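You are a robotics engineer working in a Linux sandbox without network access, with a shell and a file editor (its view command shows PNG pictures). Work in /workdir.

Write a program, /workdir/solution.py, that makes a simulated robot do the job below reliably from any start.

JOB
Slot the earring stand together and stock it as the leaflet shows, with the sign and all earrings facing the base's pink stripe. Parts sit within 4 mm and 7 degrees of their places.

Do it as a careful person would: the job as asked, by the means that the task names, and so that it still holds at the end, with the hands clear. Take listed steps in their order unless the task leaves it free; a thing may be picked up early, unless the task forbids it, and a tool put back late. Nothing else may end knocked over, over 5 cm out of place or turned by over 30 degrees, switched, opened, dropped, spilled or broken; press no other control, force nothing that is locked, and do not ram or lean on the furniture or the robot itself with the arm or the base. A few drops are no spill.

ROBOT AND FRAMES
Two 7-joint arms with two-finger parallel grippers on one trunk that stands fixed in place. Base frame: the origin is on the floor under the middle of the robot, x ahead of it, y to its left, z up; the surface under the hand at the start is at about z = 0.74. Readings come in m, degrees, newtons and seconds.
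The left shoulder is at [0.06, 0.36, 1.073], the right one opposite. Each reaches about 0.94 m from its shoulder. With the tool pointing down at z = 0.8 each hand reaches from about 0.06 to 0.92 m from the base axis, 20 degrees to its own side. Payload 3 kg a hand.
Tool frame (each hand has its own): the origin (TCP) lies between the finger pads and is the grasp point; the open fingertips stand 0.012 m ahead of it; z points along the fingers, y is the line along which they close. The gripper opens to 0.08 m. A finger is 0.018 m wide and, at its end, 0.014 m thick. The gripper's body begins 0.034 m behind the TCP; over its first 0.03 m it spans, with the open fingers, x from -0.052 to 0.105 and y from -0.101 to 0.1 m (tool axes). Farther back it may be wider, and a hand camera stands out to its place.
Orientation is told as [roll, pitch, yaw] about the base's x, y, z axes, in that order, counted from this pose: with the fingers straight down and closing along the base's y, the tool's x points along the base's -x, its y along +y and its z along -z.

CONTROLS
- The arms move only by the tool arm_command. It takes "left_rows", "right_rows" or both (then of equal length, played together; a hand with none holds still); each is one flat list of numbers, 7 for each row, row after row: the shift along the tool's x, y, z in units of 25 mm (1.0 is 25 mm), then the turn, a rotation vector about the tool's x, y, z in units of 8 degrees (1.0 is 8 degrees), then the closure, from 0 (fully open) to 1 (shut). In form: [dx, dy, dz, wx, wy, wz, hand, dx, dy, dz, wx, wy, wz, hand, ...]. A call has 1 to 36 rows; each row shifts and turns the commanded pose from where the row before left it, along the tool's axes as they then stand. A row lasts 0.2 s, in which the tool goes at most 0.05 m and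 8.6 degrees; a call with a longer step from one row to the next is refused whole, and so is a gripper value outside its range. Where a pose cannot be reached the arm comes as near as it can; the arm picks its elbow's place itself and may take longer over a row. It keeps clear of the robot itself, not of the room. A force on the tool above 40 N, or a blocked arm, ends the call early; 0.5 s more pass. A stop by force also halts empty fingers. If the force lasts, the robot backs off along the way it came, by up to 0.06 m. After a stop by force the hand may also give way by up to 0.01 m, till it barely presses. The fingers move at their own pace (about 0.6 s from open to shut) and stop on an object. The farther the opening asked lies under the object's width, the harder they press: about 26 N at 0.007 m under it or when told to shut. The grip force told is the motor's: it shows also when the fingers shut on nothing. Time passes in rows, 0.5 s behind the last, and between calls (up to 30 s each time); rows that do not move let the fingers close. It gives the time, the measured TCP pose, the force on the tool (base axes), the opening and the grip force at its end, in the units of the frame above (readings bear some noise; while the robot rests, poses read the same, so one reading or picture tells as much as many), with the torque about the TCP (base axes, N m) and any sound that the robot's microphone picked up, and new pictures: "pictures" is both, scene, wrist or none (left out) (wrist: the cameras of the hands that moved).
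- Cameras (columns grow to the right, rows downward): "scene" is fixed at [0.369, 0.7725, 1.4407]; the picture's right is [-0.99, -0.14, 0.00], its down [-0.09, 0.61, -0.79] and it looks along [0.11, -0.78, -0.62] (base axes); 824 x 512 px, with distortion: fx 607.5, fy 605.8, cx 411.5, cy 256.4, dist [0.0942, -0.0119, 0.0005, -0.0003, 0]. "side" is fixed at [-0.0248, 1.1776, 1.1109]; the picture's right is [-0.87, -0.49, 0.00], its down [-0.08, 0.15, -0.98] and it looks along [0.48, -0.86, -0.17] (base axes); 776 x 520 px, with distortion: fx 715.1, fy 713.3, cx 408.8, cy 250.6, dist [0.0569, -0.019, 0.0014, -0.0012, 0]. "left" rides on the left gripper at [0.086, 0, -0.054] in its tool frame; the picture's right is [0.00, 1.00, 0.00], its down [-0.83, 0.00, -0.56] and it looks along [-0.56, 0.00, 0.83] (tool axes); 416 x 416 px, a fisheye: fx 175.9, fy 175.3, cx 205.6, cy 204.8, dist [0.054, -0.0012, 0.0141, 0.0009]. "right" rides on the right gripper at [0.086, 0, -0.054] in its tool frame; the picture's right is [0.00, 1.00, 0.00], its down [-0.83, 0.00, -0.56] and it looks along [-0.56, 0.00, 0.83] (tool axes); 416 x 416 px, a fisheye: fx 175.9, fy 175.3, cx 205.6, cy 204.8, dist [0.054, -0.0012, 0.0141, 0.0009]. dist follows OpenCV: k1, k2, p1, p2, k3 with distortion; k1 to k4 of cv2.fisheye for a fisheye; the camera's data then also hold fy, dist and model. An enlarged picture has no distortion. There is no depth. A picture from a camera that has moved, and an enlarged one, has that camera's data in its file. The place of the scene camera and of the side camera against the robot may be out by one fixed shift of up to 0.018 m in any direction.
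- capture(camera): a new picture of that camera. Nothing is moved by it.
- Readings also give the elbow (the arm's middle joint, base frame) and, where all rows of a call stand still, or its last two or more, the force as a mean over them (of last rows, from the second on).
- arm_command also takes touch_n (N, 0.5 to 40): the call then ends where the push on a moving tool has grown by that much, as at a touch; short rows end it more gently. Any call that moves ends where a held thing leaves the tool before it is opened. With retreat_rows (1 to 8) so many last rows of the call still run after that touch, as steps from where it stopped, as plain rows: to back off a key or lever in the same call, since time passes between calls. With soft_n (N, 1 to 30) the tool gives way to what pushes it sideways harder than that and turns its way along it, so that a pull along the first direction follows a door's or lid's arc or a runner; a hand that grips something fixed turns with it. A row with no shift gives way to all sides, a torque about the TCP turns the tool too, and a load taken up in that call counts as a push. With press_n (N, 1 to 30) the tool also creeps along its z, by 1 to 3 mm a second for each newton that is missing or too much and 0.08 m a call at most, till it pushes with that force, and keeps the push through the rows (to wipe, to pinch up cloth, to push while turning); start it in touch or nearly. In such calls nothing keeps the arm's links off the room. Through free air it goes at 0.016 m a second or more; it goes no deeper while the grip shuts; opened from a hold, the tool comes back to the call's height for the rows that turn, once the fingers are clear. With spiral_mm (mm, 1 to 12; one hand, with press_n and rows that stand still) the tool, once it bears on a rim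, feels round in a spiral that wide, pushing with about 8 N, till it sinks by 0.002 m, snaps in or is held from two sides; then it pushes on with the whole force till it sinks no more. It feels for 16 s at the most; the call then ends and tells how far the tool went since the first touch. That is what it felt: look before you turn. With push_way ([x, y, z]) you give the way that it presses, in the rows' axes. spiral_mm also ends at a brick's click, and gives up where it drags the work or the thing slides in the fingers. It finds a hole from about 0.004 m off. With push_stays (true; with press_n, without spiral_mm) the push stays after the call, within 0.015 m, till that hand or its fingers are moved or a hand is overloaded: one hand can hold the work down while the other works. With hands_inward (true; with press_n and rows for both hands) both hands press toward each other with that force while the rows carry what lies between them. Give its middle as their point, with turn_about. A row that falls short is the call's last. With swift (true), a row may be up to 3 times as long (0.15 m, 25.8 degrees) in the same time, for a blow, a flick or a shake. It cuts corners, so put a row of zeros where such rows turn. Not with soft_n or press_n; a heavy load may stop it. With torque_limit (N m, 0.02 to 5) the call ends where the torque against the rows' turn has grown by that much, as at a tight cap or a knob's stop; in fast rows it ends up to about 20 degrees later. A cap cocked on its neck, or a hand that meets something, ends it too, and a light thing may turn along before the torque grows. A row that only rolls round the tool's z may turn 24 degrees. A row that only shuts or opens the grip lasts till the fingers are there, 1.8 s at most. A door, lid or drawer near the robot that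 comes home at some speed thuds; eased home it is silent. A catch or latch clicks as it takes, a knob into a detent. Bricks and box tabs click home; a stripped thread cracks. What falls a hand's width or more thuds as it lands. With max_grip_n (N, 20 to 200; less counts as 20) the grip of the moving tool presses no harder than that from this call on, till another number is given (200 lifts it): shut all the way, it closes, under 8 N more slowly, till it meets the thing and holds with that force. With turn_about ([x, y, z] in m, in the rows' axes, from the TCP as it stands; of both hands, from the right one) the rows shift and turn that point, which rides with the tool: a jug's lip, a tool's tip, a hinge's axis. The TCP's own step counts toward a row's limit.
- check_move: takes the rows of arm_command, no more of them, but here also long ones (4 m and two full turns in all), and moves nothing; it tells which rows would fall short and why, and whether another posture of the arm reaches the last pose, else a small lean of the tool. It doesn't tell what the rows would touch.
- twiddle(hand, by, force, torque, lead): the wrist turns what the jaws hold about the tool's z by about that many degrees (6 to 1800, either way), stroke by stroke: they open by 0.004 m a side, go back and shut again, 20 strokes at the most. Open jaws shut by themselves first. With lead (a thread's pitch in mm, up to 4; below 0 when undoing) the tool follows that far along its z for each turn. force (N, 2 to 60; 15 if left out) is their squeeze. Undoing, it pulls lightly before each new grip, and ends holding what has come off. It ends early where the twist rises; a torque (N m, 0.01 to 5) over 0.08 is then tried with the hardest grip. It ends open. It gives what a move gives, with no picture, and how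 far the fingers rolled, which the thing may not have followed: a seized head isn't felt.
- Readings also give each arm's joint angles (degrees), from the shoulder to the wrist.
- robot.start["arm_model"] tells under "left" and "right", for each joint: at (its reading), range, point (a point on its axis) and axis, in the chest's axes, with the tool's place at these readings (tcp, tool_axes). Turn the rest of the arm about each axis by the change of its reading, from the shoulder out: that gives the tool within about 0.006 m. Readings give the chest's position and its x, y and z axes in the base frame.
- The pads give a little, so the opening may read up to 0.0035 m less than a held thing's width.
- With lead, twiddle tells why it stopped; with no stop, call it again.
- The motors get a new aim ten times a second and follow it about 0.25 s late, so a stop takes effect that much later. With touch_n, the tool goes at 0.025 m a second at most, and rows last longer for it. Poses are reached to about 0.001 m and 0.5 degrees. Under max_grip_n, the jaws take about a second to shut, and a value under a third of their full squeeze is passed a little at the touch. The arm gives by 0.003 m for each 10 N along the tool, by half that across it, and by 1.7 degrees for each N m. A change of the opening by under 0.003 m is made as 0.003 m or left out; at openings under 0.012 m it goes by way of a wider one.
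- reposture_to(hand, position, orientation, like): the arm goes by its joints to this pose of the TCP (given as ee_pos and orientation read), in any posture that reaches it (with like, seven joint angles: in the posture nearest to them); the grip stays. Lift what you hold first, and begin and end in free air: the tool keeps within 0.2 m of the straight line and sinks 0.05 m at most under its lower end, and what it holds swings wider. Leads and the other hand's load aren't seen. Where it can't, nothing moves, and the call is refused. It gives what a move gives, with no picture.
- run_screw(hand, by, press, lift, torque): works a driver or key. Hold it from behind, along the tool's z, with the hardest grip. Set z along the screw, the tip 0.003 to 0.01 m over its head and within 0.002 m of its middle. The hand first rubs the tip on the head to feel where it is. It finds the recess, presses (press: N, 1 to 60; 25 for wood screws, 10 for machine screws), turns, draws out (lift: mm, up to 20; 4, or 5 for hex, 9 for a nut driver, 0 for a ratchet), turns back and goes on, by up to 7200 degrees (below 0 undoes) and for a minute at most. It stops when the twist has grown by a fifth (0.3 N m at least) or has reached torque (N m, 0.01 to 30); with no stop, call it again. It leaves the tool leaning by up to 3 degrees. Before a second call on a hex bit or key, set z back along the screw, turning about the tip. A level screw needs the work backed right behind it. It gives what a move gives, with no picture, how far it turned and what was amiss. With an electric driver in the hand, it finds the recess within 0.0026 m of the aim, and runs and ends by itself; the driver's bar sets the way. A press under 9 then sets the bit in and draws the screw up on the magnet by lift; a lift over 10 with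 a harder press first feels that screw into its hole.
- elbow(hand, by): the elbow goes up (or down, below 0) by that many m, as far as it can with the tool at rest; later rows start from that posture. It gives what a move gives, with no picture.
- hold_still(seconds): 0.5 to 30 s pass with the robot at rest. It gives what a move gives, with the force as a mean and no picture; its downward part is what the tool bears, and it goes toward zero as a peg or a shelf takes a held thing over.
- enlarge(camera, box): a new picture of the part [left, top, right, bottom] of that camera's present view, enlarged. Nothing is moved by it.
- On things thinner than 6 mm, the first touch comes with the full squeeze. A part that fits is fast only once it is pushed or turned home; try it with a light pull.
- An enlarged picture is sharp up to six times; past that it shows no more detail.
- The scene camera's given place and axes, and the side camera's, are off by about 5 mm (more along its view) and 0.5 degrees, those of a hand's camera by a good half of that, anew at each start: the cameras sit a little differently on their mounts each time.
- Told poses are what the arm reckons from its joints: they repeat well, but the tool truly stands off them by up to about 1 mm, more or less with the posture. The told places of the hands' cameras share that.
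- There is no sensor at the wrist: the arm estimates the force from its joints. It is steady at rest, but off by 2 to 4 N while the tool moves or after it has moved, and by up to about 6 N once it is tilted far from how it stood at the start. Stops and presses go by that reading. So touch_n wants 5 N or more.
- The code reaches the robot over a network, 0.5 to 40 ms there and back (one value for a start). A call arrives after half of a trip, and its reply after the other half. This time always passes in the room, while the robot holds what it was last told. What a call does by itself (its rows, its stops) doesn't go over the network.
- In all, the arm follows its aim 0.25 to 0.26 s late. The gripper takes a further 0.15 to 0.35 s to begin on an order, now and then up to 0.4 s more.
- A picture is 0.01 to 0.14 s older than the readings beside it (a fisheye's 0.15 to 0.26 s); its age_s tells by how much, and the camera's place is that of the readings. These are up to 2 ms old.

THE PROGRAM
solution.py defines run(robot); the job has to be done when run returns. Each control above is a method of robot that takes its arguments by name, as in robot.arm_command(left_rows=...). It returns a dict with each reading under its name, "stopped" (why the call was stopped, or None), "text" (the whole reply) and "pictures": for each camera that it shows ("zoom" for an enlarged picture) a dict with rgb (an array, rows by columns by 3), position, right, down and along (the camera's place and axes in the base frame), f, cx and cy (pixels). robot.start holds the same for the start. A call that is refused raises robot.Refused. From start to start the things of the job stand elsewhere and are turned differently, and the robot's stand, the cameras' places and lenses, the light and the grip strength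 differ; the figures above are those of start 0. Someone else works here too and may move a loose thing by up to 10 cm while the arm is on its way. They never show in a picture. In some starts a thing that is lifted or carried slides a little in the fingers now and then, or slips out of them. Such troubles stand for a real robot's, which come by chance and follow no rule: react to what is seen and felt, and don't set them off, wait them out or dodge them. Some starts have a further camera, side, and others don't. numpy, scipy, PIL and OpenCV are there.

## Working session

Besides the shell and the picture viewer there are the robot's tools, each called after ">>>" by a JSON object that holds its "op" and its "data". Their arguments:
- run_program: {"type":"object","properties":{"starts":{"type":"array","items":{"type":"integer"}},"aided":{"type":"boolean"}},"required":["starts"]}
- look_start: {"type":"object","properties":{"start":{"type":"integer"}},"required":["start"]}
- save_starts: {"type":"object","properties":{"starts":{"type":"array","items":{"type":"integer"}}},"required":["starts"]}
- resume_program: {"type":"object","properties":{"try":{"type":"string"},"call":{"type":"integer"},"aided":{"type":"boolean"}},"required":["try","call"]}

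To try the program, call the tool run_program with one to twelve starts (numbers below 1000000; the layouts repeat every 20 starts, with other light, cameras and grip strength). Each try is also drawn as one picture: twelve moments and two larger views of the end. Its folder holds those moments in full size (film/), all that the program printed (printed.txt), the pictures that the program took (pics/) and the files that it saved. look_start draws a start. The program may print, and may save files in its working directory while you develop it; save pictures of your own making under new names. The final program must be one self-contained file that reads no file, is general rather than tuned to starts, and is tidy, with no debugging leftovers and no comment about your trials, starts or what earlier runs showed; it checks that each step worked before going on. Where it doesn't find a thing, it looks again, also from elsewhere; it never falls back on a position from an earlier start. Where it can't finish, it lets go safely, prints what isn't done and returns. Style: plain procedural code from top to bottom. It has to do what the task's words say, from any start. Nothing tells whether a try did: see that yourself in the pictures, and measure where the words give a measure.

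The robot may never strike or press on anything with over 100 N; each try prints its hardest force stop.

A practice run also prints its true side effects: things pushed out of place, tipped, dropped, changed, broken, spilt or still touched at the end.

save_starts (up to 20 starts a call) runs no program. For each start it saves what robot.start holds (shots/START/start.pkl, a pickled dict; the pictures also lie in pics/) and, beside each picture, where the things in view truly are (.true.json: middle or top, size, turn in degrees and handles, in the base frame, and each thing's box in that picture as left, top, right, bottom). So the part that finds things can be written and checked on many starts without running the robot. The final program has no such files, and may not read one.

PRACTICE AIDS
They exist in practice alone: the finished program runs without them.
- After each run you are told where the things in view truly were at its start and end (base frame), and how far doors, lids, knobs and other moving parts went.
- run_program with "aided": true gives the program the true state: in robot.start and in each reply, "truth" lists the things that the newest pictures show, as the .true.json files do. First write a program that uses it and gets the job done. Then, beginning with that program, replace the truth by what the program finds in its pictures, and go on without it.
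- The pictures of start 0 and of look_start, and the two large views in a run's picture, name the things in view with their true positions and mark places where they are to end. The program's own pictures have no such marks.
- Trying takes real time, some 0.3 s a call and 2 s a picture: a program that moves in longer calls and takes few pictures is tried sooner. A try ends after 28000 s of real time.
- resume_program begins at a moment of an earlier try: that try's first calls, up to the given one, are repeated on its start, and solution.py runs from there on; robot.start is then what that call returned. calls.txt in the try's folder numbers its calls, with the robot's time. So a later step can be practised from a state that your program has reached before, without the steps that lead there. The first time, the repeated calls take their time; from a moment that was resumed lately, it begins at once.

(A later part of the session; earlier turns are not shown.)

```bash
cd /workdir && sed -n 1,420p src/e_work.py
```

```text
# ---------------------------------------------------------------- choosing and taking a part

KINDS = {
    'side': {'travel': 12, 'entry': 12, 'spread': (2, 2, 0.7, 0.2, 0.5, 1.5)},
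    'rail': {'travel': 12, 'entry': 12},
    'sign': {'travel': 30, 'entry': 15, 'spread': (2, 2, 0.7, 1, 0.1, 1.5)},
    'card': {'spread': (2, 2, 0.5, 2, 0.2, 1.5)},
}
ALONG_RAIL = (0, -25, 25, -48, 48, -72, 72, -95, 95)
# Where each part can be pinched: spots whose y is the line of closing, how far behind them the tool may stop,
# the part's width there, and the opening. The first way holds it well enough for putting it in.
PINCHES = {
    'side': [([frame(0, 72, 152, rz=90)], (0,), 6, 24),
             ([frame(0, y, z, rz=90) for y, z in ((72, 115), (72, 70), (72, 12), (38, 78), (-4, 44), (-50, 10), (0, 0))], (0,), 6, 22),
             ([frame(0, 72, z) for z in (110, 130, 155)], (8, 10), 24, 36),
             ([frame(0, -46, 16, rx=90)], (8, 10), 32, 44)],
    'rail': [([frame(x, 0, -7.5) for x in ALONG_RAIL], (8, 10.5, 12.5), 26, 35),
             ([frame(x, 0, -7.5, rx=90) for x in ALONG_RAIL], (8, 14), 15, 26)],
    'sign': [([frame(x, 0, 44) for x in (0, -25, 25, -50, 50, -75, 75)], (0, 6, 11), 4, 22),
             ([frame(x, 0, z) for x, z in ((0, 8), (-55, 8), (55, 8), (-90, 30), (90, 30))], (0, 8), 4, 20),
             ([frame(x, 0, 26, rx=90) for x in (0, -35, 35, -65, 65)], (8, 10), 52, 66)],
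    'card': [([frame(0, 0, 55)], (0,), 1.5, 16)],
}


def grasps_of(thing):
    """All the tool poses, in a part's own axes, at which the hand fits round it, each with a price."""
    kind, grasps = thing['kind'], []
    for index, (spots, backs, width, opening) in enumerate(PINCHES[kind]):
        for spot, angle, back, flip in product(spots, [0] if kind == 'card' else range(0, 360, 12), backs, (0, 180)):
            pose = spot @ frame(ry=angle) @ frame(z=back, rz=flip) @ DOWN
            if distances(pose, approach_blocks(opening), thing['shape']['body']).min() > 3:
                price = (spot[0, 3] / 50) ** 2 + (back - backs[0]) / 6 + (flip / 180 if kind == 'side' else 0) + min(index, 1)
                grasps.append({'pose': pose, 'width': width, 'opening': opening, 'firm': index == 0, 'price': price})
    return grasps


def rough_grasps(thing):
    """Grasps that are somewhat askew, and so may find room where the proper ones find none."""
    grasps, body = [], thing['shape']['body']
    for grasp in state['grasps'][thing['kind']]:
        half = grasp['width'] / 2
        pads = [[(-7, 7, way * half - 4, way * half + 4, -9, 9)] for way in (-1, 1)]
        for x, z, rx, rz in state['chance'].uniform(-1, 1, (30, 4)) * (10, 8, 22, 6):
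            pose = grasp['pose'] @ frame(x, 0, z, rx, 0, rz)
            if (lean_of(thing['pose'] @ pose @ DOWN) < 60 and not any(distances(pose, pad, body).min() for pad in pads)
                    and distances(pose, approach_blocks(grasp['opening']), body).min() > 2):
                grasps.append({**grasp, 'pose': pose, 'firm': False, 'price': grasp['price'] + abs(rx) / 8})
    return grasps


def ways_to_hold(pose, grasps, steepest, points):
    """Each hand and grasp that has room when the part is at this pose, with what it costs: (cost, hand, grasp)."""
    ways = []
    for grasp in grasps:
        goal = pose @ grasp['pose']
        lean = lean_of(goal @ DOWN)
        free = clearance(goal, approach_blocks(grasp['opening']), points) if lean < steepest else 0
        for hand in OTHER if free > 1 else ():
            cost = grasp['price'] / 2 + (lean / 28) ** 2 + 10 * max(1 - free / 6, 0) ** 2
            cost += 4 * max(strain(hand, goal), strain(hand, goal @ frame(z=-50))) + norm(goal[:2, 3] - shoulder(hand)[:2]) / 2000
            ways.append((cost, hand, grasp))
    return ways


def meeting(giver, given, taken):
    """The easiest pose of a part for passing it from one hand's grasp to the other's, with what it costs."""
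    up, across = -unit(given[:3, 2] + taken[:3, 2]), unit(taken[:3, 2] - given[:3, 2]) * OUTWARD[giver]
    middle = np.r_[np.c_[np.cross(across, up), across, up, (given + taken)[:3, 3] / 2], [(0, 0, 0, 1)]]
    options = []
    for x, rx, ry, rz in product((430, 530), (-20, 0, 20), (-25, 0, 25), (-30, 0, 30)):
        pose = frame(x, 0, 1150, rx, ry, rz) @ inv(middle)
        cost = strain(giver, pose @ given) + strain(OTHER[giver], pose @ taken @ frame(z=-30))
        options.append((8 * cost + norm((rx, ry, rz)) / 50, pose))
    return min(options, key=lambda option: option[0])


def plan(things, places):
    """The easiest way to bring one of the parts to one of the places, passing it from hand to hand if need be.

    A part that has fallen goes first, as it may lie in the way of the others.
    """
    kind = things[0]['kind']
    if kind not in state['grasps']:
        state['grasps'][kind] = grasps_of(things[0])
    grasps, picks = state['grasps'][kind], []
    for thing in things:
        for cost, hand, grasp in ways_to_hold(thing['pose'], grasps, 60, obstacles(thing)):
            crossing = -apply(thing['pose'] @ grasp['pose'], (0, 0, -150))[1] * OUTWARD[hand]
            picks.append((cost + max(crossing - 100, 0) / 20 - 40 * thing['fallen'], hand, grasp, thing))
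    picks = [(0, hand, thing['grasp'], thing) for hand, thing in state['held'].items() if thing] or picks
    points = np.zeros((0, 3)) if kind == 'card' else obstacles(*things)
    puts = [(*way, place) for place in places
            for way in ways_to_hold(stand()['pose'] @ place, [grasp for grasp in grasps if grasp['firm']], 27, points)]
    pairs = [(pick[0] + put[0] + 14 * (pick[1] != put[1]), pick, put) for pick in picks for put in puts
             if (pick[2] is put[2] if pick[1] == put[1] else -0.75 < pick[2]['pose'][:3, 2] @ put[2]['pose'][:3, 2] < 0.5)]
    best, least, meetings, body = None, 50, 0, filled(approach_blocks(35), 12)
    for cost, (_, hand, grasp, thing), (_, last_hand, last_grasp, place) in sorted(pairs, key=lambda pair: pair[0]):
        if cost >= least:
            break
        extra, pose = 0, None
        if hand != last_hand:
            apart = distances(grasp['pose'], hand_blocks(grasp['opening']), apply(last_grasp['pose'], body)).min()
            if apart < 10 or meetings > 60:
                continue
            extra, pose = meeting(hand, grasp['pose'], last_grasp['pose'])
            extra, meetings = extra + max(30 - apart, 0) / 5, meetings + 1
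        if cost + extra < least:
            best, least = (thing, place, (hand, grasp), pose, (last_hand, last_grasp)), cost + extra
    if not best:
        return None
    print('PLAN', best[2][0], kind, round(least, 2), six(best[2][1]['pose'] @ DOWN), best[2][1]['width'], state['readings']['time'],
          '' if best[3] is None else ('HANDOVER', six(best[4][1]['pose'] @ DOWN)))
    return best


def look_closely(hand, thing, grasp):
    """Corrects a part's pose from just behind its grasp: from one side if it stands in its nest, else from two."""
    nested, options, views = thing['on'] is not None and 'spread' in KINDS[thing['kind']], [], []
    for aside in (-40, 40) if nested else (-40, 40, 0):
        pose = backed_off(hand, thing['pose'] @ grasp['pose'] @ frame(y=aside), 22, least=44)
        options.append((100 * strain(hand, pose) + norm(pose[:2, 3]) / 10 - abs(aside) / 4, pose))
    for _, pose in sorted(options, key=lambda option: option[0])[:1 if nested else 2]:
        go(hand, pose, slack=30)
        views.append(look(hand, outline(thing), margin=15))
    if nested:
        found = fit_widely(views, thing['shape'], thing['pose'], KINDS[thing['kind']]['spread'], solids_around(thing))
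        note('take', views, thing['shape'], found, thing['pose'])
        foot = frame(*apply(found['pose'], (0, 0, 5)), rz=yaw_of(found['pose']))
        upright = [foot @ frame(rx=lean) @ frame(z=-5) for lean in ((0, -3, 3) if thing['kind'] == 'card' else (0,))]
        found['pose'] = min(upright, key=lambda pose: max(strain(hand, pose @ grasp['pose'] @ frame(z=-30)), 0.03))
    else:
        found = fit_loose(views, thing, thing['pose'], (0.5, 1, 2.5))
        note('take', views, thing['shape'], found, thing['pose'])
    if found['support'] < 0.45:
        thing['lost'] = thing is not state['held'][OTHER[hand]]
        raise Trouble('the %s is not where it was' % thing['kind'])
    thing['pose'] = found['pose']


def way_out(thing, solids, rises):
    """The direction, rising by one of these slopes, in which a part and these other solids meet the fewest neighbours."""
    points, options = obstacles(thing), []
    points = points[norm(points - thing['pose'][:3, 3], axis=1) < 400]
    for heading, rise in product(range(0, 360, 15), rises):
        way = frame(rz=heading)[:3, :3] @ frame(ry=-rise)[:3, 0]
        shifts = [way * min(length, 90) + (0, 0, max(length - 90, 3)) for length in range(10, 200, 12)]
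        met = sum(np.exp(-distances(frame(*shift) @ pose, blocks, points) / 3).sum()
                  for shift in shifts for pose, blocks in solids + solids_of(thing['shape'], thing['pose']))
        options.append((met - 20 * way[2] - 10 * way[0], way))
    print('OUT', round(options[0][0]), min(options, key=lambda option: option[0]))
    return min(options, key=lambda option: option[0])[1]


def take(hand, thing, grasp):
    """Grips a part, after a close look at it, and frees it from where it lies or from the other hand."""
    other = OTHER[hand]
    passed = state['held'][other] is thing
    if not passed:
        park(other)
    state['opening'][hand] = grasp['opening']
    look_closely(hand, thing, grasp)
    goal = thing['pose'] @ grasp['pose']
    if clearance(goal, approach_blocks(grasp['opening']), obstacles(thing)) < -1:
        raise Trouble('there is no room to grip the %s' % thing['kind'])
    if passed:
        thing['hold'] = inv(tool(other)) @ thing['pose']
    go(hand, backed_off(hand, goal, 12, least=30))
    if not drive(hand, [goal], step=5, touch_n=8) and grasp['firm']:
        settle_on(hand, goal, 0.5)
    if differ(tool(hand), goal)[0] > 6:
        raise Trouble('the fingers did not get round the %s' % thing['kind'])
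    grip(hand, 0)
    print('gap', gap_of(hand), six(inv(goal) @ tool(hand)), state['readings'][hand + '_contact_force'])
    if abs(gap_of(hand) - grasp['width'] + 0.4) > 0.8 + grasp['width'] / 15:
        thing['lost'] = not passed
        raise Trouble('the %s was missed' % thing['kind'])
    if passed:
        state['held'][other] = None
        grip(other, thing['grasp']['opening'])
        drive(other, [state['aim'][other] @ frame(z=-70)], step=15)
    x, _, z, _, tilt, _ = six(inv(tool(hand)) @ goal)
    thing.update(hold=frame(x, 0, z, ry=tilt) @ inv(grasp['pose']), grasp=grasp, on=None)
    state['held'][hand] = thing
    if thing['fallen'] and not passed:
        way = way_out(thing, [(tool(hand), hand_blocks(gap_of(hand)))], (90, 60, 25))
        drive(hand, [frame(*way * 90) @ state['aim'][hand]], step=8)
    else:
        drive(hand, [raised(state['aim'][hand], 18)], step=6)
    park(other)


def back_away():
    """Draws the empty hands back from whatever is between their fingers."""
    for hand in OTHER:
        if not state['held'][hand] and gap_of(hand) < 75:
            grip(hand, min(gap_of(hand) + 8, 80))
            drive(hand, [state['aim'][hand] @ frame(z=-45)], step=15)


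def set_down(hand):
    """Lowers the held part onto a free spot, until it touches, and lets go of it."""
    thing, start = state['held'][hand], state['aim'][hand]
    points, load = obstacles(thing), outline(thing)
    tall, options = points[points[:, 2] > TABLE + 16, :2], []
    for x, y in product(np.arange(stand()['pose'][0, 3] - 25, 900, 25), range(-375, 376, 25)):
        pose = frame(*(x, y) - load[:, :2].mean(0), TABLE + 45 - load[:, 2].min()) @ start
        pose = raised(pose, max(40 - clearance(pose, hand_blocks(80), points[:0]), 0))
        options.append((50 * strain(hand, pose) - min(norm(tall - (x, y), axis=1).min(), 190) + differ(pose, start)[0] / 20, pose))
    go(hand, min(options, key=lambda option: option[0])[1], slack=60)
    drive(hand, [raised(state['aim'][hand], -80)], step=4, touch_n=8)
    thing.update(lost=True, fallen=True)
    state['held'][hand] = None
    back_away()


def drag(thing):
    """Slides a part into the open under the shut fingertips."""
    body, points, options = apply(thing['pose'], thing['shape']['body']), obstacles(thing), []
    shift, chance = way_out(thing, [], [0]) * 90, state['chance']
    for spot in chance.choice(body, 1500):
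        pose = frame(*spot, *chance.uniform(-40, 40, 2)) @ frame(z=20, rz=chance.uniform(0, 360)) @ DOWN
        if distances(pose, hand_blocks(0), body).min() > 2 and distances(pose, [(-4, 4, -4, 4, 0, 22)], body).min() == 0:
            free = min(clearance(frame(*shift * share - (0, 0, 6)) @ pose, hand_blocks(0), points) for share in (0, 0.3, 0.6, 1))
            cost = 30 * max(1 - free / 6, 0) + (lean_of(pose @ DOWN) / 28) ** 2 + norm(spot - body.mean(0)) / 25
            options += [(cost + 8 * strain(hand, pose) + max(-spot[1] * OUTWARD[hand], 0) / 30, hand, pose) for hand in OTHER]
    cost, hand, pose = min(options, key=lambda option: option[0])
    print('PLAN', hand, 'drag', round(cost, 2), len(options), six(pose @ DOWN), shift)
    if cost > 30:
        raise Trouble('the %s cannot be reached' % thing['kind'])
    park(OTHER[hand])
    state['opening'][hand] = 0
    go(hand, backed_off(hand, pose, 12, least=30))
    drive(hand, [pose, raised(pose, -12)], step=4, touch_n=6)
    drive(hand, [frame(*shift) @ state['aim'][hand]], step=5, press_n=6, push_way=(-pose[2, :3]).tolist())
    state['aim'][hand] = tool(hand)
    thing.update(lost=True, fallen=True, pose=frame(*shift) @ thing['pose'])
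    back_away()


def lay_out(things):
    """Moves a part that lies too awkwardly for its step to a free spot, in whatever way the fingers can get at it."""
    thing = max(things, key=lambda thing: thing['fallen'])
    if not any(state['held'].values()):
        if thing['kind'] == 'card':
            raise Trouble('the card cannot be reached')
        ways = ways_to_hold(thing['pose'], rough_grasps(thing), 60, obstacles(thing))
        if not ways:
            return drag(thing)
        cost, hand, grasp = min(ways, key=lambda way: way[0])
        print('PLAN', hand, 'rough', round(cost, 2), len(ways), six(grasp['pose'] @ DOWN), grasp['width'], state['readings']['time'])
        take(hand, thing, grasp)
    set_down(max(OTHER, key=lambda hand: bool(state['held'][hand])))


def release(hand, place, opening):
    """Opens the fingers, and takes note that the part now sits at this place on the stand."""
    state['held'][hand].update(on=stand(), place=place, pose=stand()['pose'] @ place)
    state['held'][hand] = None
    grip(hand, opening)


# ---------------------------------------------------------------- putting parts into the stand

SLOT_DEPTH = 10
LOOSE = 6
NUDGES = ((0, 0), (0, 0), (0, 0.6), (0, -0.6), (-0.9, 0), (0.9, 0))


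def check_hold(hand):
    """Sees with the hand's own camera how the part sits in the fingers, where it may have slid.

    That camera sees a plate edge on: its long edges tell where it is across, its steps and corners where it is along.
    """
    thing = state['held'][hand]
    model, hold = thing['shape'], thing['hold']
    points = outline(thing, hold)
    view = look(hand, apply(tool(hand), points[points[:, 0] > -25]), margin=14)
    pose, spread = view['tool'] @ hold, (0.7, 0.4, 2, 0.1, 0.8, 0.1)
    pivot = view['tool'] @ frame(ry=np.degrees(np.arctan2(-hold[0, 2], -hold[2, 2])))
    factors = [(1, 1, along, 1, 1, 1) for along in (1, 2.5, 6)]
    if thing['kind'] != 'card':
        view['solids'] = [(view['tool'], finger_blocks(gap_of(hand)))]
    across = {'support': 1}
    if thing['kind'] != 'rail':
        across = fit([view], model, pose, (0, 0.4, 0, 0.1, 0, 0.1), pivot=pivot)
        pose, spread = across['pose'], (0.3, 0.2, 2, 0.1, 0.2, 0.1)
    if thing['kind'] == 'card':
        ends = abs(model['ways'] @ hold[1, :3]) > 0.9
        model = {**model, 'points': model['points'][ends].repeat(3, 0), 'ways': model['ways'][ends].repeat(3, 0)}
        spread, factors = (0.3, 0, 2, 0, 0.2, 0), (1, 2.5, 6)
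    found = fit_widely([view], model, pose, spread, pivot=pivot, factors=factors)
    note('own %.2f' % across['support'], [view], model, found, view['tool'] @ hold, pivot)
    thing['pose'] = found['pose'] if found['support'] > (0.45 if thing['kind'] == 'card' else 0.3) else pose
    thing['hold'] = inv(view['tool']) @ thing['pose']


def locate_stand(view, but=None):
    """Corrects the stand's pose from a view of it."""
    parts = [part for part in parts_on(stand()) if part['kind'] in ('side', 'rail') and part is not but]
    model = joined([(np.eye(4), BASE)] + [(part['place'], part['shape']) for part in parts])
    found = fit([view], model, stand()['pose'], (2, 2, 0.7, 0.05, 0.05, 0.7), solids_around(stand(), *parts))
    note('stand', [view], model, found, stand()['pose'])
    if found['support'] < 0.4:
        raise Trouble('the stand is not where it was')
    relocate(stand(), found['pose'])


def hover(hand, pose, points):
    """Takes the held part to a pose above its place, checks how it is held, and looks at these points of the stand."""
    go(hand, pose @ inv(state['held'][hand]['hold']))
    check_hold(hand)
    view = look(hand, points, margin=20)
    locate_stand(view)
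    return view


def put(hand, place):
    """Lowers a side, a rail or the sign into its place and lets go of it."""
    thing = state['held'][hand]
    travel, entry = KINDS[thing['kind']]['travel'], KINDS[thing['kind']]['entry']
    for nudge in NUDGES:
        hover(hand, raised(stand()['pose'] @ place, travel + 20), outline(thing, stand()['pose'] @ place))
        goal, left = stand()['pose'] @ place @ inv(thing['hold']) @ frame(*nudge), travel + 4
        settle_on(hand, raised(goal, left), 0.3, thing['hold'][:3, 3])
        print('settled', six(inv(stand()['pose'] @ place) @ tool(hand) @ thing['hold']))
        for force in (8, 18):
            through = drive(hand, [raised(state['aim'][hand], -left - 0.5)], step=2.5, touch_n=force)
            left = (tool(hand) - goal)[2, 3]
            print('down', through, six(inv(stand()['pose'] @ place) @ tool(hand) @ thing['hold']), state['readings'][hand + '_contact_force'], state['readings']['time'])
            if not 1.5 < left < entry - 4:
                break
        if left < entry - 4:
            break
        print('MISS')
    else:
        raise Trouble('the %s does not go in' % thing['kind'])
    release(hand, place, thing['grasp']['width'] + 9)
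    above = raised(state['aim'][hand], 50)
    front = apply(stand()['pose'], (0, -200, 0))
    drive(hand, [above, min((above @ frame(y=aside) for aside in (-40, 40)), key=lambda pose: norm(pose[:3, 3] - front))], step=15)


def card_entry(slot, lean):
    """The pose of a card that leans forward by so much, with its lower edge as deep in the slot as it will go."""
    depth = min(1.2 + 0.45 / np.tan(np.radians(lean)), 5)
    return slot @ frame(z=-1, rx=lean) @ frame(z=1 - depth)


def card_finish(slot, hold, lean):
    """The tool pose at which the tip of the opened front finger has pushed a card upright in its slot."""
    tip = apply(inv(hold), (0, 0, 12))[2]
    return slot @ frame(0, -0.7, 58 - SLOT_DEPTH - 3.5, rx=lean) @ frame(0, LOOSE / 2, -tip) @ inv(hold)


def least_lean(pose_at, points):
    for lean in np.arange(3, 35.0):
        if all(clearance(raised(pose_at(lean), up), hand_blocks(LOOSE), points) > 2.5 for up in (0, 5, 10, 15, 25)):
            return lean
    raise Trouble('there is no room for the hand')


def put_card(hand, place):
    """Sets a card into its slot leaning forward, so that the hand clears the sign, and pushes it upright till it drops."""
    card = state['held'][hand]
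    points = np.concatenate([outline(thing) for thing in known(card) if thing['kind'] != 'side'])
    rail = min((part for part in parts_on(stand()) if part['kind'] == 'rail'), key=lambda part: abs(part['place'][1, 3] - place[1, 3]))

    def slot():
        return rail['pose'] @ inv(rail['place']) @ place @ frame(z=SLOT_DEPTH)

    def lean():
        return least_lean(lambda angle: card_entry(slot(), angle) @ inv(card['hold']), points)

    for nudge in NUDGES:
        view = hover(hand, raised(card_entry(slot(), lean()), 16), outline(rail))
        found = fit([view], RAIL, rail['pose'], (0.25, 0.25, 0.1, 0.05, 0.02, 0.1), solids_around(rail))
        note('rail', [view], RAIL, found, rail['pose'])
        rail['pose'] = found['pose']
        angle = lean()
        entry = card_entry(slot() @ frame(*nudge), angle)
        depth = slot()[2, 3] - entry[2, 3]
        settle_on(hand, raised(entry, depth + 2.5) @ inv(card['hold']), 0.3, card['hold'][:3, 3])
        above = (tool(hand) @ card['hold'] - entry)[2, 3]
        print('lean', angle, 'settled', six(inv(entry) @ raised(tool(hand), -above) @ card['hold']), state['readings'][hand + '_contact_force'])
        through = drive(hand, [raised(state['aim'][hand], -above - 0.3)], step=1.5, touch_n=8)
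        off = six(inv(entry) @ tool(hand) @ card['hold'])
        print('down', through, round(depth, 1), off, state['readings'][hand + '_contact_force'], state['readings']['time'])
        if off[2] < depth - 1.2:
            break
        print('MISS')
    else:
        raise Trouble('the card does not go in')
    release(hand, place, LOOSE)
    bias = inv(tool(hand)) @ state['aim'][hand]
    if angle > 4:
        last = least_lean(lambda angle: card_finish(slot(), card['hold'], angle), points)
        drive(hand, [card_finish(slot(), card['hold'], max(last, angle)) @ bias], step=2.5)
    drive(hand, [state['aim'][hand] @ frame(z=-25)], step=8)
    drive(hand, [slot() @ frame(0, -55, 36) @ card['grasp']['pose']])


def check_seated(hand, thing):
    """Makes sure, with the hand's camera, that the part is all the way down in its place."""
    view = look(hand, outline(thing), margin=20)
    locate_stand(view, thing)
    spread = (1.5, 0.5, 3, 2, 4, 0.5) if thing['kind'] == 'card' else (1, 1, 2, 1, 1, 1)
    found = fit([view], thing['shape'], thing['pose'], spread, solids_around(thing))
    note('after', [view], thing['shape'], found, thing['pose'])
    backward = thing['kind'] == 'sign' and pinkness([view], found['pose'] @ LABEL) < -0.05
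    if thing['kind'] == 'sign':
        print('PINK', pinkness([view], found['pose'] @ LABEL))
    if found['support'] < 0.4 or any(differ(thing['pose'], found['pose']) > (3, 6)) or backward:
        thing.update(lost=True, fallen=True)
        raise Trouble('the %s does not sit right' % thing['kind'])


# ---------------------------------------------------------------- the job

ATTEMPTS = 8
```

```bash
cd /workdir && sed -n 420,500p src/e_work.py; cat src/d_find.py
```

```text
ATTEMPTS = 8


def leaflet_steps():
    """The parts in the order of the leaflet: name, kind, colour, and the poses on the stand that will do."""
    steps = [('a side', 'side', None, [frame(x)]) for x in (-SIDE_X, SIDE_X)]
    steps += [('a rail', 'rail', None, [frame(0, y, z + 15, rz=turn) for turn in (0, 180)]) for y, z in TIERS]
    steps += [('the sign', 'sign', None, [frame(0, POST_Y, POST_TOP - 30)])]
    return steps + [('a %s card' % colour, 'card', colour, [frame(x, y, z + 15 - SLOT_DEPTH)])
                    for colour, (y, z) in zip(COLOURS, TIERS[::-1]) for x in COLUMNS]


def fit_part(kind, colour, places):
    """Brings one part to its place. Where something goes amiss, it looks at the table anew and tries again."""
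    for attempt in range(ATTEMPTS):
        try:
            if attempt:
                back_away()
                from_any_vantage(survey_again)
                find_lost(places)
            if any(part['place'] is place for part in parts_on(stand()) for place in places):
                return
            things = [part for part in unused(kind) if part['colour'] == colour]
            way = plan(things, places)
            if not way:
                lay_out(things)
                raise Trouble('the %s lay too awkwardly' % kind)
            thing, place, first, pose, last = way
            if not state['held'][first[0]]:
                take(first[0], thing, first[1])
            if pose is not None:
                go(first[0], pose @ first[1]['pose'], slack=20)
                take(last[0], thing, last[1])
            (put_card if kind == 'card' else put)(last[0], place)
            check_seated(last[0], thing)
            return
        except Trouble as trouble:
            print('TROUBLE', trouble)
            save('trouble%d' % len(LOG))
            if attempt == ATTEMPTS - 1:
                raise


def leave():
    """Ends with both hands empty and clear of the things."""
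    back_away()
    for hand in OTHER:
        if state['held'][hand]:
            park(OTHER[hand])
            set_down(hand)
    for hand in sorted(OTHER, key=lambda hand: tool(hand)[1, 3] * OUTWARD[hand]):
        park(hand)


def run(robot):
    steps = leaflet_steps()
    try:
        begin(robot)
        from_any_vantage(survey)
        while steps:
            fit_part(*steps[0][1:])
            steps.pop(0)
            save('state%d' % len(steps), False)
    except Trouble as trouble:
        print('Stopped, because %s. Not done: %s.' % (trouble, ', '.join(step[0] for step in steps)))
    finally:
        save()
    try:
        if state['things']:
            leave()
    except Trouble as trouble:
        print('The hands could not be put aside, because %s.' % trouble)
# ---------------------------------------------------------------- finding the things

WORKTOP = (250, 850, -560, 480)
VANTAGES = ({'left': (270, 230), 'right': (280, -290)}, {'left': (330, 320), 'right': (350, -250)},
            {'left': (240, 170), 'right': (320, -340)})
COLOURS = ('purple', 'teal', 'yellow')
STRIPE, LABEL = frame(0, -78), frame(0, -2, 42, rx=90)
CARD_FACE = np.array([(x, -0.75, z) for x in (-12, -6, 0, 6, 12) for z in (46, 50)])
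ALIKE = {'rail': [frame(rx=turn) for turn in (90, 180, 270)], 'sign': [frame(ry=180)]}


def levelled(pose, height):
    return frame(*pose[:2, 3], height, rz=yaw_of(pose))


def corners(area, height):
    return np.array([(x, y, height) for x in area[:2] for y in area[2:]], float)


def square(point, half):
    return point[0] - half, point[0] + half, point[1] - half, point[1] + half


def overlook(vantage, pitch=0):
    """Takes both hands high over the table's near edge. With a pitch, the left camera looks farther ahead."""
    for hand in sorted(OTHER, key=lambda hand: tool(hand)[1, 3] * OUTWARD[hand]):
        height = 450 if state['held'][hand] else 375
        go(hand, watching((*vantage[hand], TABLE), 0, height, 0, pitch * (hand == 'left')), slack=60)


def wide_views():
    return [look(hand, corners((300, 800, y * OUTWARD[hand] - 150, y * OUTWARD[hand] + 150), TABLE), margin=0)
            for hand in OTHER for y in (60, 380)]


def recognise(views, model, poses):
    """Where the views show the model standing, at or near one of these level poses; the first ones are the likelier."""
    fits = [fit(views, model, pose, (6, 4, 2, 0.3, 0.3, 2)) for pose in poses]
    best = fits[int(np.argmax([found['support'] - 0.05 * index for index, found in enumerate(fits)]))]
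    note('recognise', views, model, best)
    if best['support'] < 0.3:
        raise Trouble('the base or a tray was not found')
    return levelled(best['pose'], poses[0][2, 3])


def find_leaflet(vantage):
    """The leaflet is the sheet, leaning back from the robot, that is whiter than all around it."""
    def rim(inset):
        x, low, high = 210 - inset, 4 + inset, 306 - inset
        edges = ring([(-x, 0, low), (x, 0, low), (x, 0, high), (-x, 0, high)])
        return apply(frame(rx=-30), [np.linspace(a, b, 8, endpoint=False) for a, b in edges]).reshape(-1, 3)

    overlook(vantage, pitch=30)
    views = [look('left', np.r_[corners((550, 850, -100, 520), TABLE), [(900, 200, 1020)]], margin=0)]
    spots = np.stack(np.meshgrid(np.arange(450, 1000, 8), np.arange(-150, 500, 12), [TABLE]), -1).reshape(-1, 1, 3)
    peaks = []
    for yaw in np.arange(-135, -45, 3):
        inner, outer = (colours_at(views, spots + apply(frame(rz=yaw), rim(inset))).min(-1) for inset in (10, -14))
        contrast = np.clip(inner - outer, -20, 30).mean(1)
        peaks.append((contrast.max(), yaw, contrast.argmax()))
    _, yaw, index = max(peaks)
    found = fit(views, LEAFLET, frame(*spots[index, 0], rz=yaw), (10, 8, 1, 0.1, 0.1, 2.5))
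    note('leaflet', views, LEAFLET, found)
    if found['support'] < 0.4:
        raise Trouble('the leaflet was not found')
    return {**make('leaflet', LEAFLET), 'pose': levelled(found['pose'], TABLE)}


def find_fixtures(vantage):
    """Finds the leaflet, the base, and the two trays with the parts that stand in them."""
    leaflet, base = find_leaflet(vantage), make('base', BASE)
    card_tray, sign_tray = make('card tray', CARD_TRAY), make('sign tray', SIGN_TRAY)
    overlook(vantage)
    views = wide_views()
    for thing, model, height in ((base, BASE, 20), (card_tray, KIT, 18), (sign_tray, SIGN_KIT, 4)):
        thing['pose'] = recognise(views, model, search(views, model, TABLE + height, WORKTOP, (-180, 180), 3))
    for thing, half_turn, strip in ((base, frame(rz=180), STRIPE), (sign_tray, frame(y=-168, rz=180), LABEL)):
        print('PINK', [pinkness(views, pose @ strip) for pose in (thing['pose'], thing['pose'] @ half_turn)])
        thing['pose'] = max(thing['pose'], thing['pose'] @ half_turn, key=lambda pose: pinkness(views, pose @ strip))
    state['things'] = [base, card_tray, sign_tray, leaflet, make('sign', SIGN, sign_tray, np.eye(4))]
    state['things'] += [make('side', SIDE, card_tray, nest) for nest in SIDE_NESTS]
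    state['things'] += [make('card', CARD, card_tray, nest) for nest in CARD_NESTS]


def calibrate(hand):
    """Finds how the hand's camera sits on its mount from four views of the base."""
    base, marks = stand(), []
    park(OTHER[hand])
    x, y, _ = base['pose'][:3, 3] - shoulder(hand)
    middle = np.degrees(np.arctan2(y, x)) - 25 * OUTWARD[hand]
    for turn, height, back, aside in ((0, 240, 140, 80), (0, 240, 140, -80), (70, 190, 80, 0), (-70, 190, 80, 0)):
        pose = watching(base['pose'][:3, 3], middle + turn * OUTWARD[hand], height, back) @ frame(y=aside)
        go(hand, backed_off(hand, pose, 25), slack=60)
        view = look(hand, outline(base))
        found = fit_widely([view], BASE, base['pose'], (4, 4, 2.5, 0.4, 0.4, 1.2), solids_around(base))
        note('cal', [view], BASE, found, base['pose'])
        if found['support'] < 0.5:
            raise Trouble('the base is not where it was')
        base['pose'] = levelled(found['pose'], TABLE + 20)
        marks += found['marks']

    def misses(values):
        pose = base['pose'] @ frame(*values[6:9], rz=values[9])
        return np.concatenate([((pixels(view['picture'], apply(inv(view['place'] @ frame(*values[:6])) @ pose, points))
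                                 - spots) * normals).sum(1) for view, points, spots, normals in marks] + [values[8:9] * 3])

    result = least_squares(misses, np.zeros(10), loss='soft_l1', f_scale=0.4)
    values = result.x
    print('K', hand, values, np.median(abs(result.fun)), np.percentile(abs(result.fun), 90))
    state['lens error'][hand] = state['lens error'][hand] @ frame(*values[:6])
    base['pose'] = base['pose'] @ frame(*values[6:8], rz=values[9])


def refine(holder, hands=('left', 'right')):
    """Corrects the pose of a thing that stands on the table from enlarged views, and returns these."""
    model = whole(holder)
    views = [look(hand, apply(holder['pose'], model['points']), 10) for hand in hands]
    found = fit_widely(views, model, holder['pose'], (4, 4, 1, 0.1, 0.1, 1.5), solids_around(holder, *parts_on(holder)))
    note('refine', views, model, found, holder['pose'])
    if found['support'] < 0.33:
        raise Trouble('the %s was not found' % holder['kind'])
    relocate(holder, levelled(found['pose'], holder['pose'][2, 3]))
    return views


def read_colours(views):
    """Sorts the cards into three of each colour."""
    cards = unused('card')
    red, green, blue = np.log([np.median(colours_at(views, apply(card['pose'], CARD_FACE)), axis=0) + 5 for card in cards]).T
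    marks = np.array([blue - green, green - red, (red + green) / 2 - blue])
    print(np.sort(marks)[:, 5:7].ravel())
    for colour, mark in zip(COLOURS, marks):
        for index in np.argsort(mark)[-3:]:
            cards[index]['colour'] = colour
    if any(card['colour'] is None for card in cards):
        raise Trouble('the colours of the cards are not clear')


def views_around(point, reach, hands):
    """Three views of the table around a point, from different sides, by the nearest of these hands."""
    hand = min(hands, key=lambda hand: norm(point - shoulder(hand)))
    park(OTHER[hand])
    state['opening'][hand] = 80
    x, y, _ = point - shoulder(hand)
    ahead, options, chosen, views = np.degrees(np.arctan2(y, x)), [], [], []
    for turn in np.arange(-120, 121, 20) + state['chance'].uniform(-10, 10):
        pose = backed_off(hand, watching((*point[:2], TABLE), ahead + turn, 280 + reach / 2, 170 + reach / 4), 30)
        options.append((strain(hand, pose) + max(abs(pose[1, 3]) - 420, 0) / 50 + abs(turn) / 200, turn, pose))
    for _, turn, pose in sorted(options, key=lambda option: option[0]):
        if len(chosen) < 3 and all(abs(turn - other) > 50 for other, _ in chosen):
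            chosen.append((turn, pose))
    for _, pose in sorted(chosen, key=lambda choice: choice[0]):
        go(hand, pose, slack=200)
        views.append(look(hand, np.r_[corners(square(point, reach + 30), TABLE), corners(square(point, 60), TABLE + 170)], margin=0))
    return views


def fit_loose(views, thing, pose, factors=(1,)):
    """Fits a part that may lie in any way, though not inside another thing."""
    model = thing['shape']
    found = fit_widely(views, model, pose, (3, 3, 3, 2, 2, 2), solids_around(thing), pose @ frame(*model['middle']), factors)
    if (distances(*solids_of(model, found['pose'])[0], obstacles(thing)) < 1).sum() > 0.3 * len(model['body']):
        found['support'] = 0
    return found


def weigh(views, thing, pose, seats):
    """Fits a lost part and rates the result. Of a plate's two faces, the front is the pink one, or else the one that was."""
    found, options = fit_loose(views, thing, pose), []
    for turn in (0, 180) if thing['kind'] in ('sign', 'card') else (0,):
        pose = found['pose'] @ frame(rz=turn)
        pink = pinkness(views, pose @ LABEL, solids_around()) if thing['kind'] == 'sign' else 0
        taken = [(holder, place) for holder, place in seats if all(differ(pose, holder['pose'] @ place) < (3, 4))]
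        bonus = np.clip(pink, -0.2, 0.15) + 0.1 * bool(taken) - differ(pose, thing['pose'])[1] / 6000
        options.append({**found, 'pose': pose, 'seats': taken, 'merit': (found['support'] - 0.45 + bonus) * found['count']})
    return max(options, key=lambda found: found['merit'])


def find_part(views, thing, point, reach, places, least):
    """Finds a lost part in the views: where it was, at one of these places on the stand, or lying around the point.

    Guesses that come to nothing were drawn to other edges, which the next round leaves aside.
    """
    views, model = [{**view, 'known': known_edges(view, known())} for view in views], thing['shape']
    seats = [(stand(), place) for place in places] + ([(thing['on'], thing['place'])] if thing['on'] else [])
    poses, decoys, middle = [holder['pose'] @ place for holder, place in seats] + [thing['home']], [], frame(*model['middle'])
    for _ in range(3):
        guesses = rummage(views, model, point, reach, known() + decoys)
        best = max((weigh(views, thing, pose, seats) for pose in poses + guesses), key=lambda found: found['merit'])
        for turns in ([frame(rx=turn) for turn in (-20, 20)], ALIKE.get(thing['kind'], [])):
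            others = [weigh(views, thing, best['pose'] @ middle @ turn @ inv(middle), seats) for turn in turns]
            best = max([best] + others, key=lambda found: found['merit'])
        print('  merits', [(round(f['support'], 2), f['count'], round(f['merit'])) for f in [best] + others if f['support']], len(decoys))
        if best['support'] > least and best['count'] > 0.4 * len(model['points']):
            thing.update(lost=False, on=None, pose=best['pose'], home=best['pose'])
            for holder, place in best['seats']:
                thing.update(on=holder, place=place, pose=holder['pose'] @ place)
            break
        decoys += [{**thing, 'pose': pose} for pose in guesses]
    note('hunt %s lean %d' % (thing['kind'], lean_of(best['pose'])), views, model, best)


def find_lost(places=()):
    """Looks for the parts whose pose is not known, first near where they were last and then farther around."""
    hands = [hand for hand in OTHER if not state['held'][hand]]
    for reach, least in ((150, 0.66), (150, 0.66), (260, 0.6), (150, 0.55)):
        lost = [thing for thing in state['things'] if thing['lost']]
        if lost:
            point = apply(lost[0]['pose'], lost[0]['shape']['middle'])
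            views = views_around(point, reach, hands)
            for thing in lost:
                find_part(views, thing, point, reach, places if thing is lost[0] else (), least)
    if any(thing['lost'] for thing in state['things']):
        raise Trouble('a part was not found')


def from_any_vantage(step):
    """Tries a step of looking from one vantage point after another."""
    for vantage in VANTAGES[:-1]:
        try:
            return step(vantage)
        except Trouble as trouble:
            print('again:', trouble)
            continue
    return step(VANTAGES[-1])


def survey(vantage):
    """Finds all things."""
    find_fixtures(vantage)
    for hand in OTHER:
        calibrate(hand)
    _, card_tray, sign_tray, leaflet = state['things'][:4]
    overlook(vantage)
    read_colours(refine(card_tray))
    refine(sign_tray)
    overlook(vantage, pitch=30)
    refine(leaflet, ['left'])
    state['things'] += [{**make('rail', RAIL, sign_tray, frame(0, y, 25)), 'on': None, 'lost': True} for y in (-110, -55, -165)]
    find_lost()


def survey_again(vantage):
    """Finds the stand and the trays anew, for when they may have been moved, and notes the loose parts that are gone."""
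    overlook(vantage)
    views = wide_views()
    for holder in state['things'][:3]:
        if holder is stand() or parts_on(holder):
            model, pose, yaw = whole(holder), holder['pose'], yaw_of(holder['pose'])
            poses = search(views, model, pose[2, 3], square(pose[:3, 3], 130), (yaw - 45, yaw + 45), 2)
            relocate(holder, recognise(views, model, [pose] + poses))
            refine(holder)
    for thing in known(*state['things'][:4], *state['held'].values()):
        if thing['on'] is None and fit_loose(views, thing, thing['pose'])['support'] < 0.45:
            thing['lost'] = True


def begin(robot):
    start = robot.start
    state.update({'robot': robot, 'readings': dict(start), 'things': [], 'grasps': {}, 'rested': None,
                  'chance': np.random.default_rng(0)})
    state['reading error'] = {hand: np.zeros(3) for hand in OTHER}
    state['aim'] = {hand: tool(hand) for hand in OTHER}
    state['opening'] = {hand: 80 for hand in OTHER}
    state['held'] = {hand: None for hand in OTHER}
    state['lens'] = {hand: start['pictures'][hand] for hand in OTHER}
    state['lens error'] = {hand: np.eye(4) for hand in OTHER}
    state['mount'] = {hand: inv(tool(hand)) @ told_place(state['lens'][hand]) for hand in OTHER}
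    for hand in OTHER:
        state['mount'][hand][:3, 3] = 86, 0, -54
        drive(hand, [raised(tool(hand), max(1060 - tool(hand)[2, 3], 0))])
```

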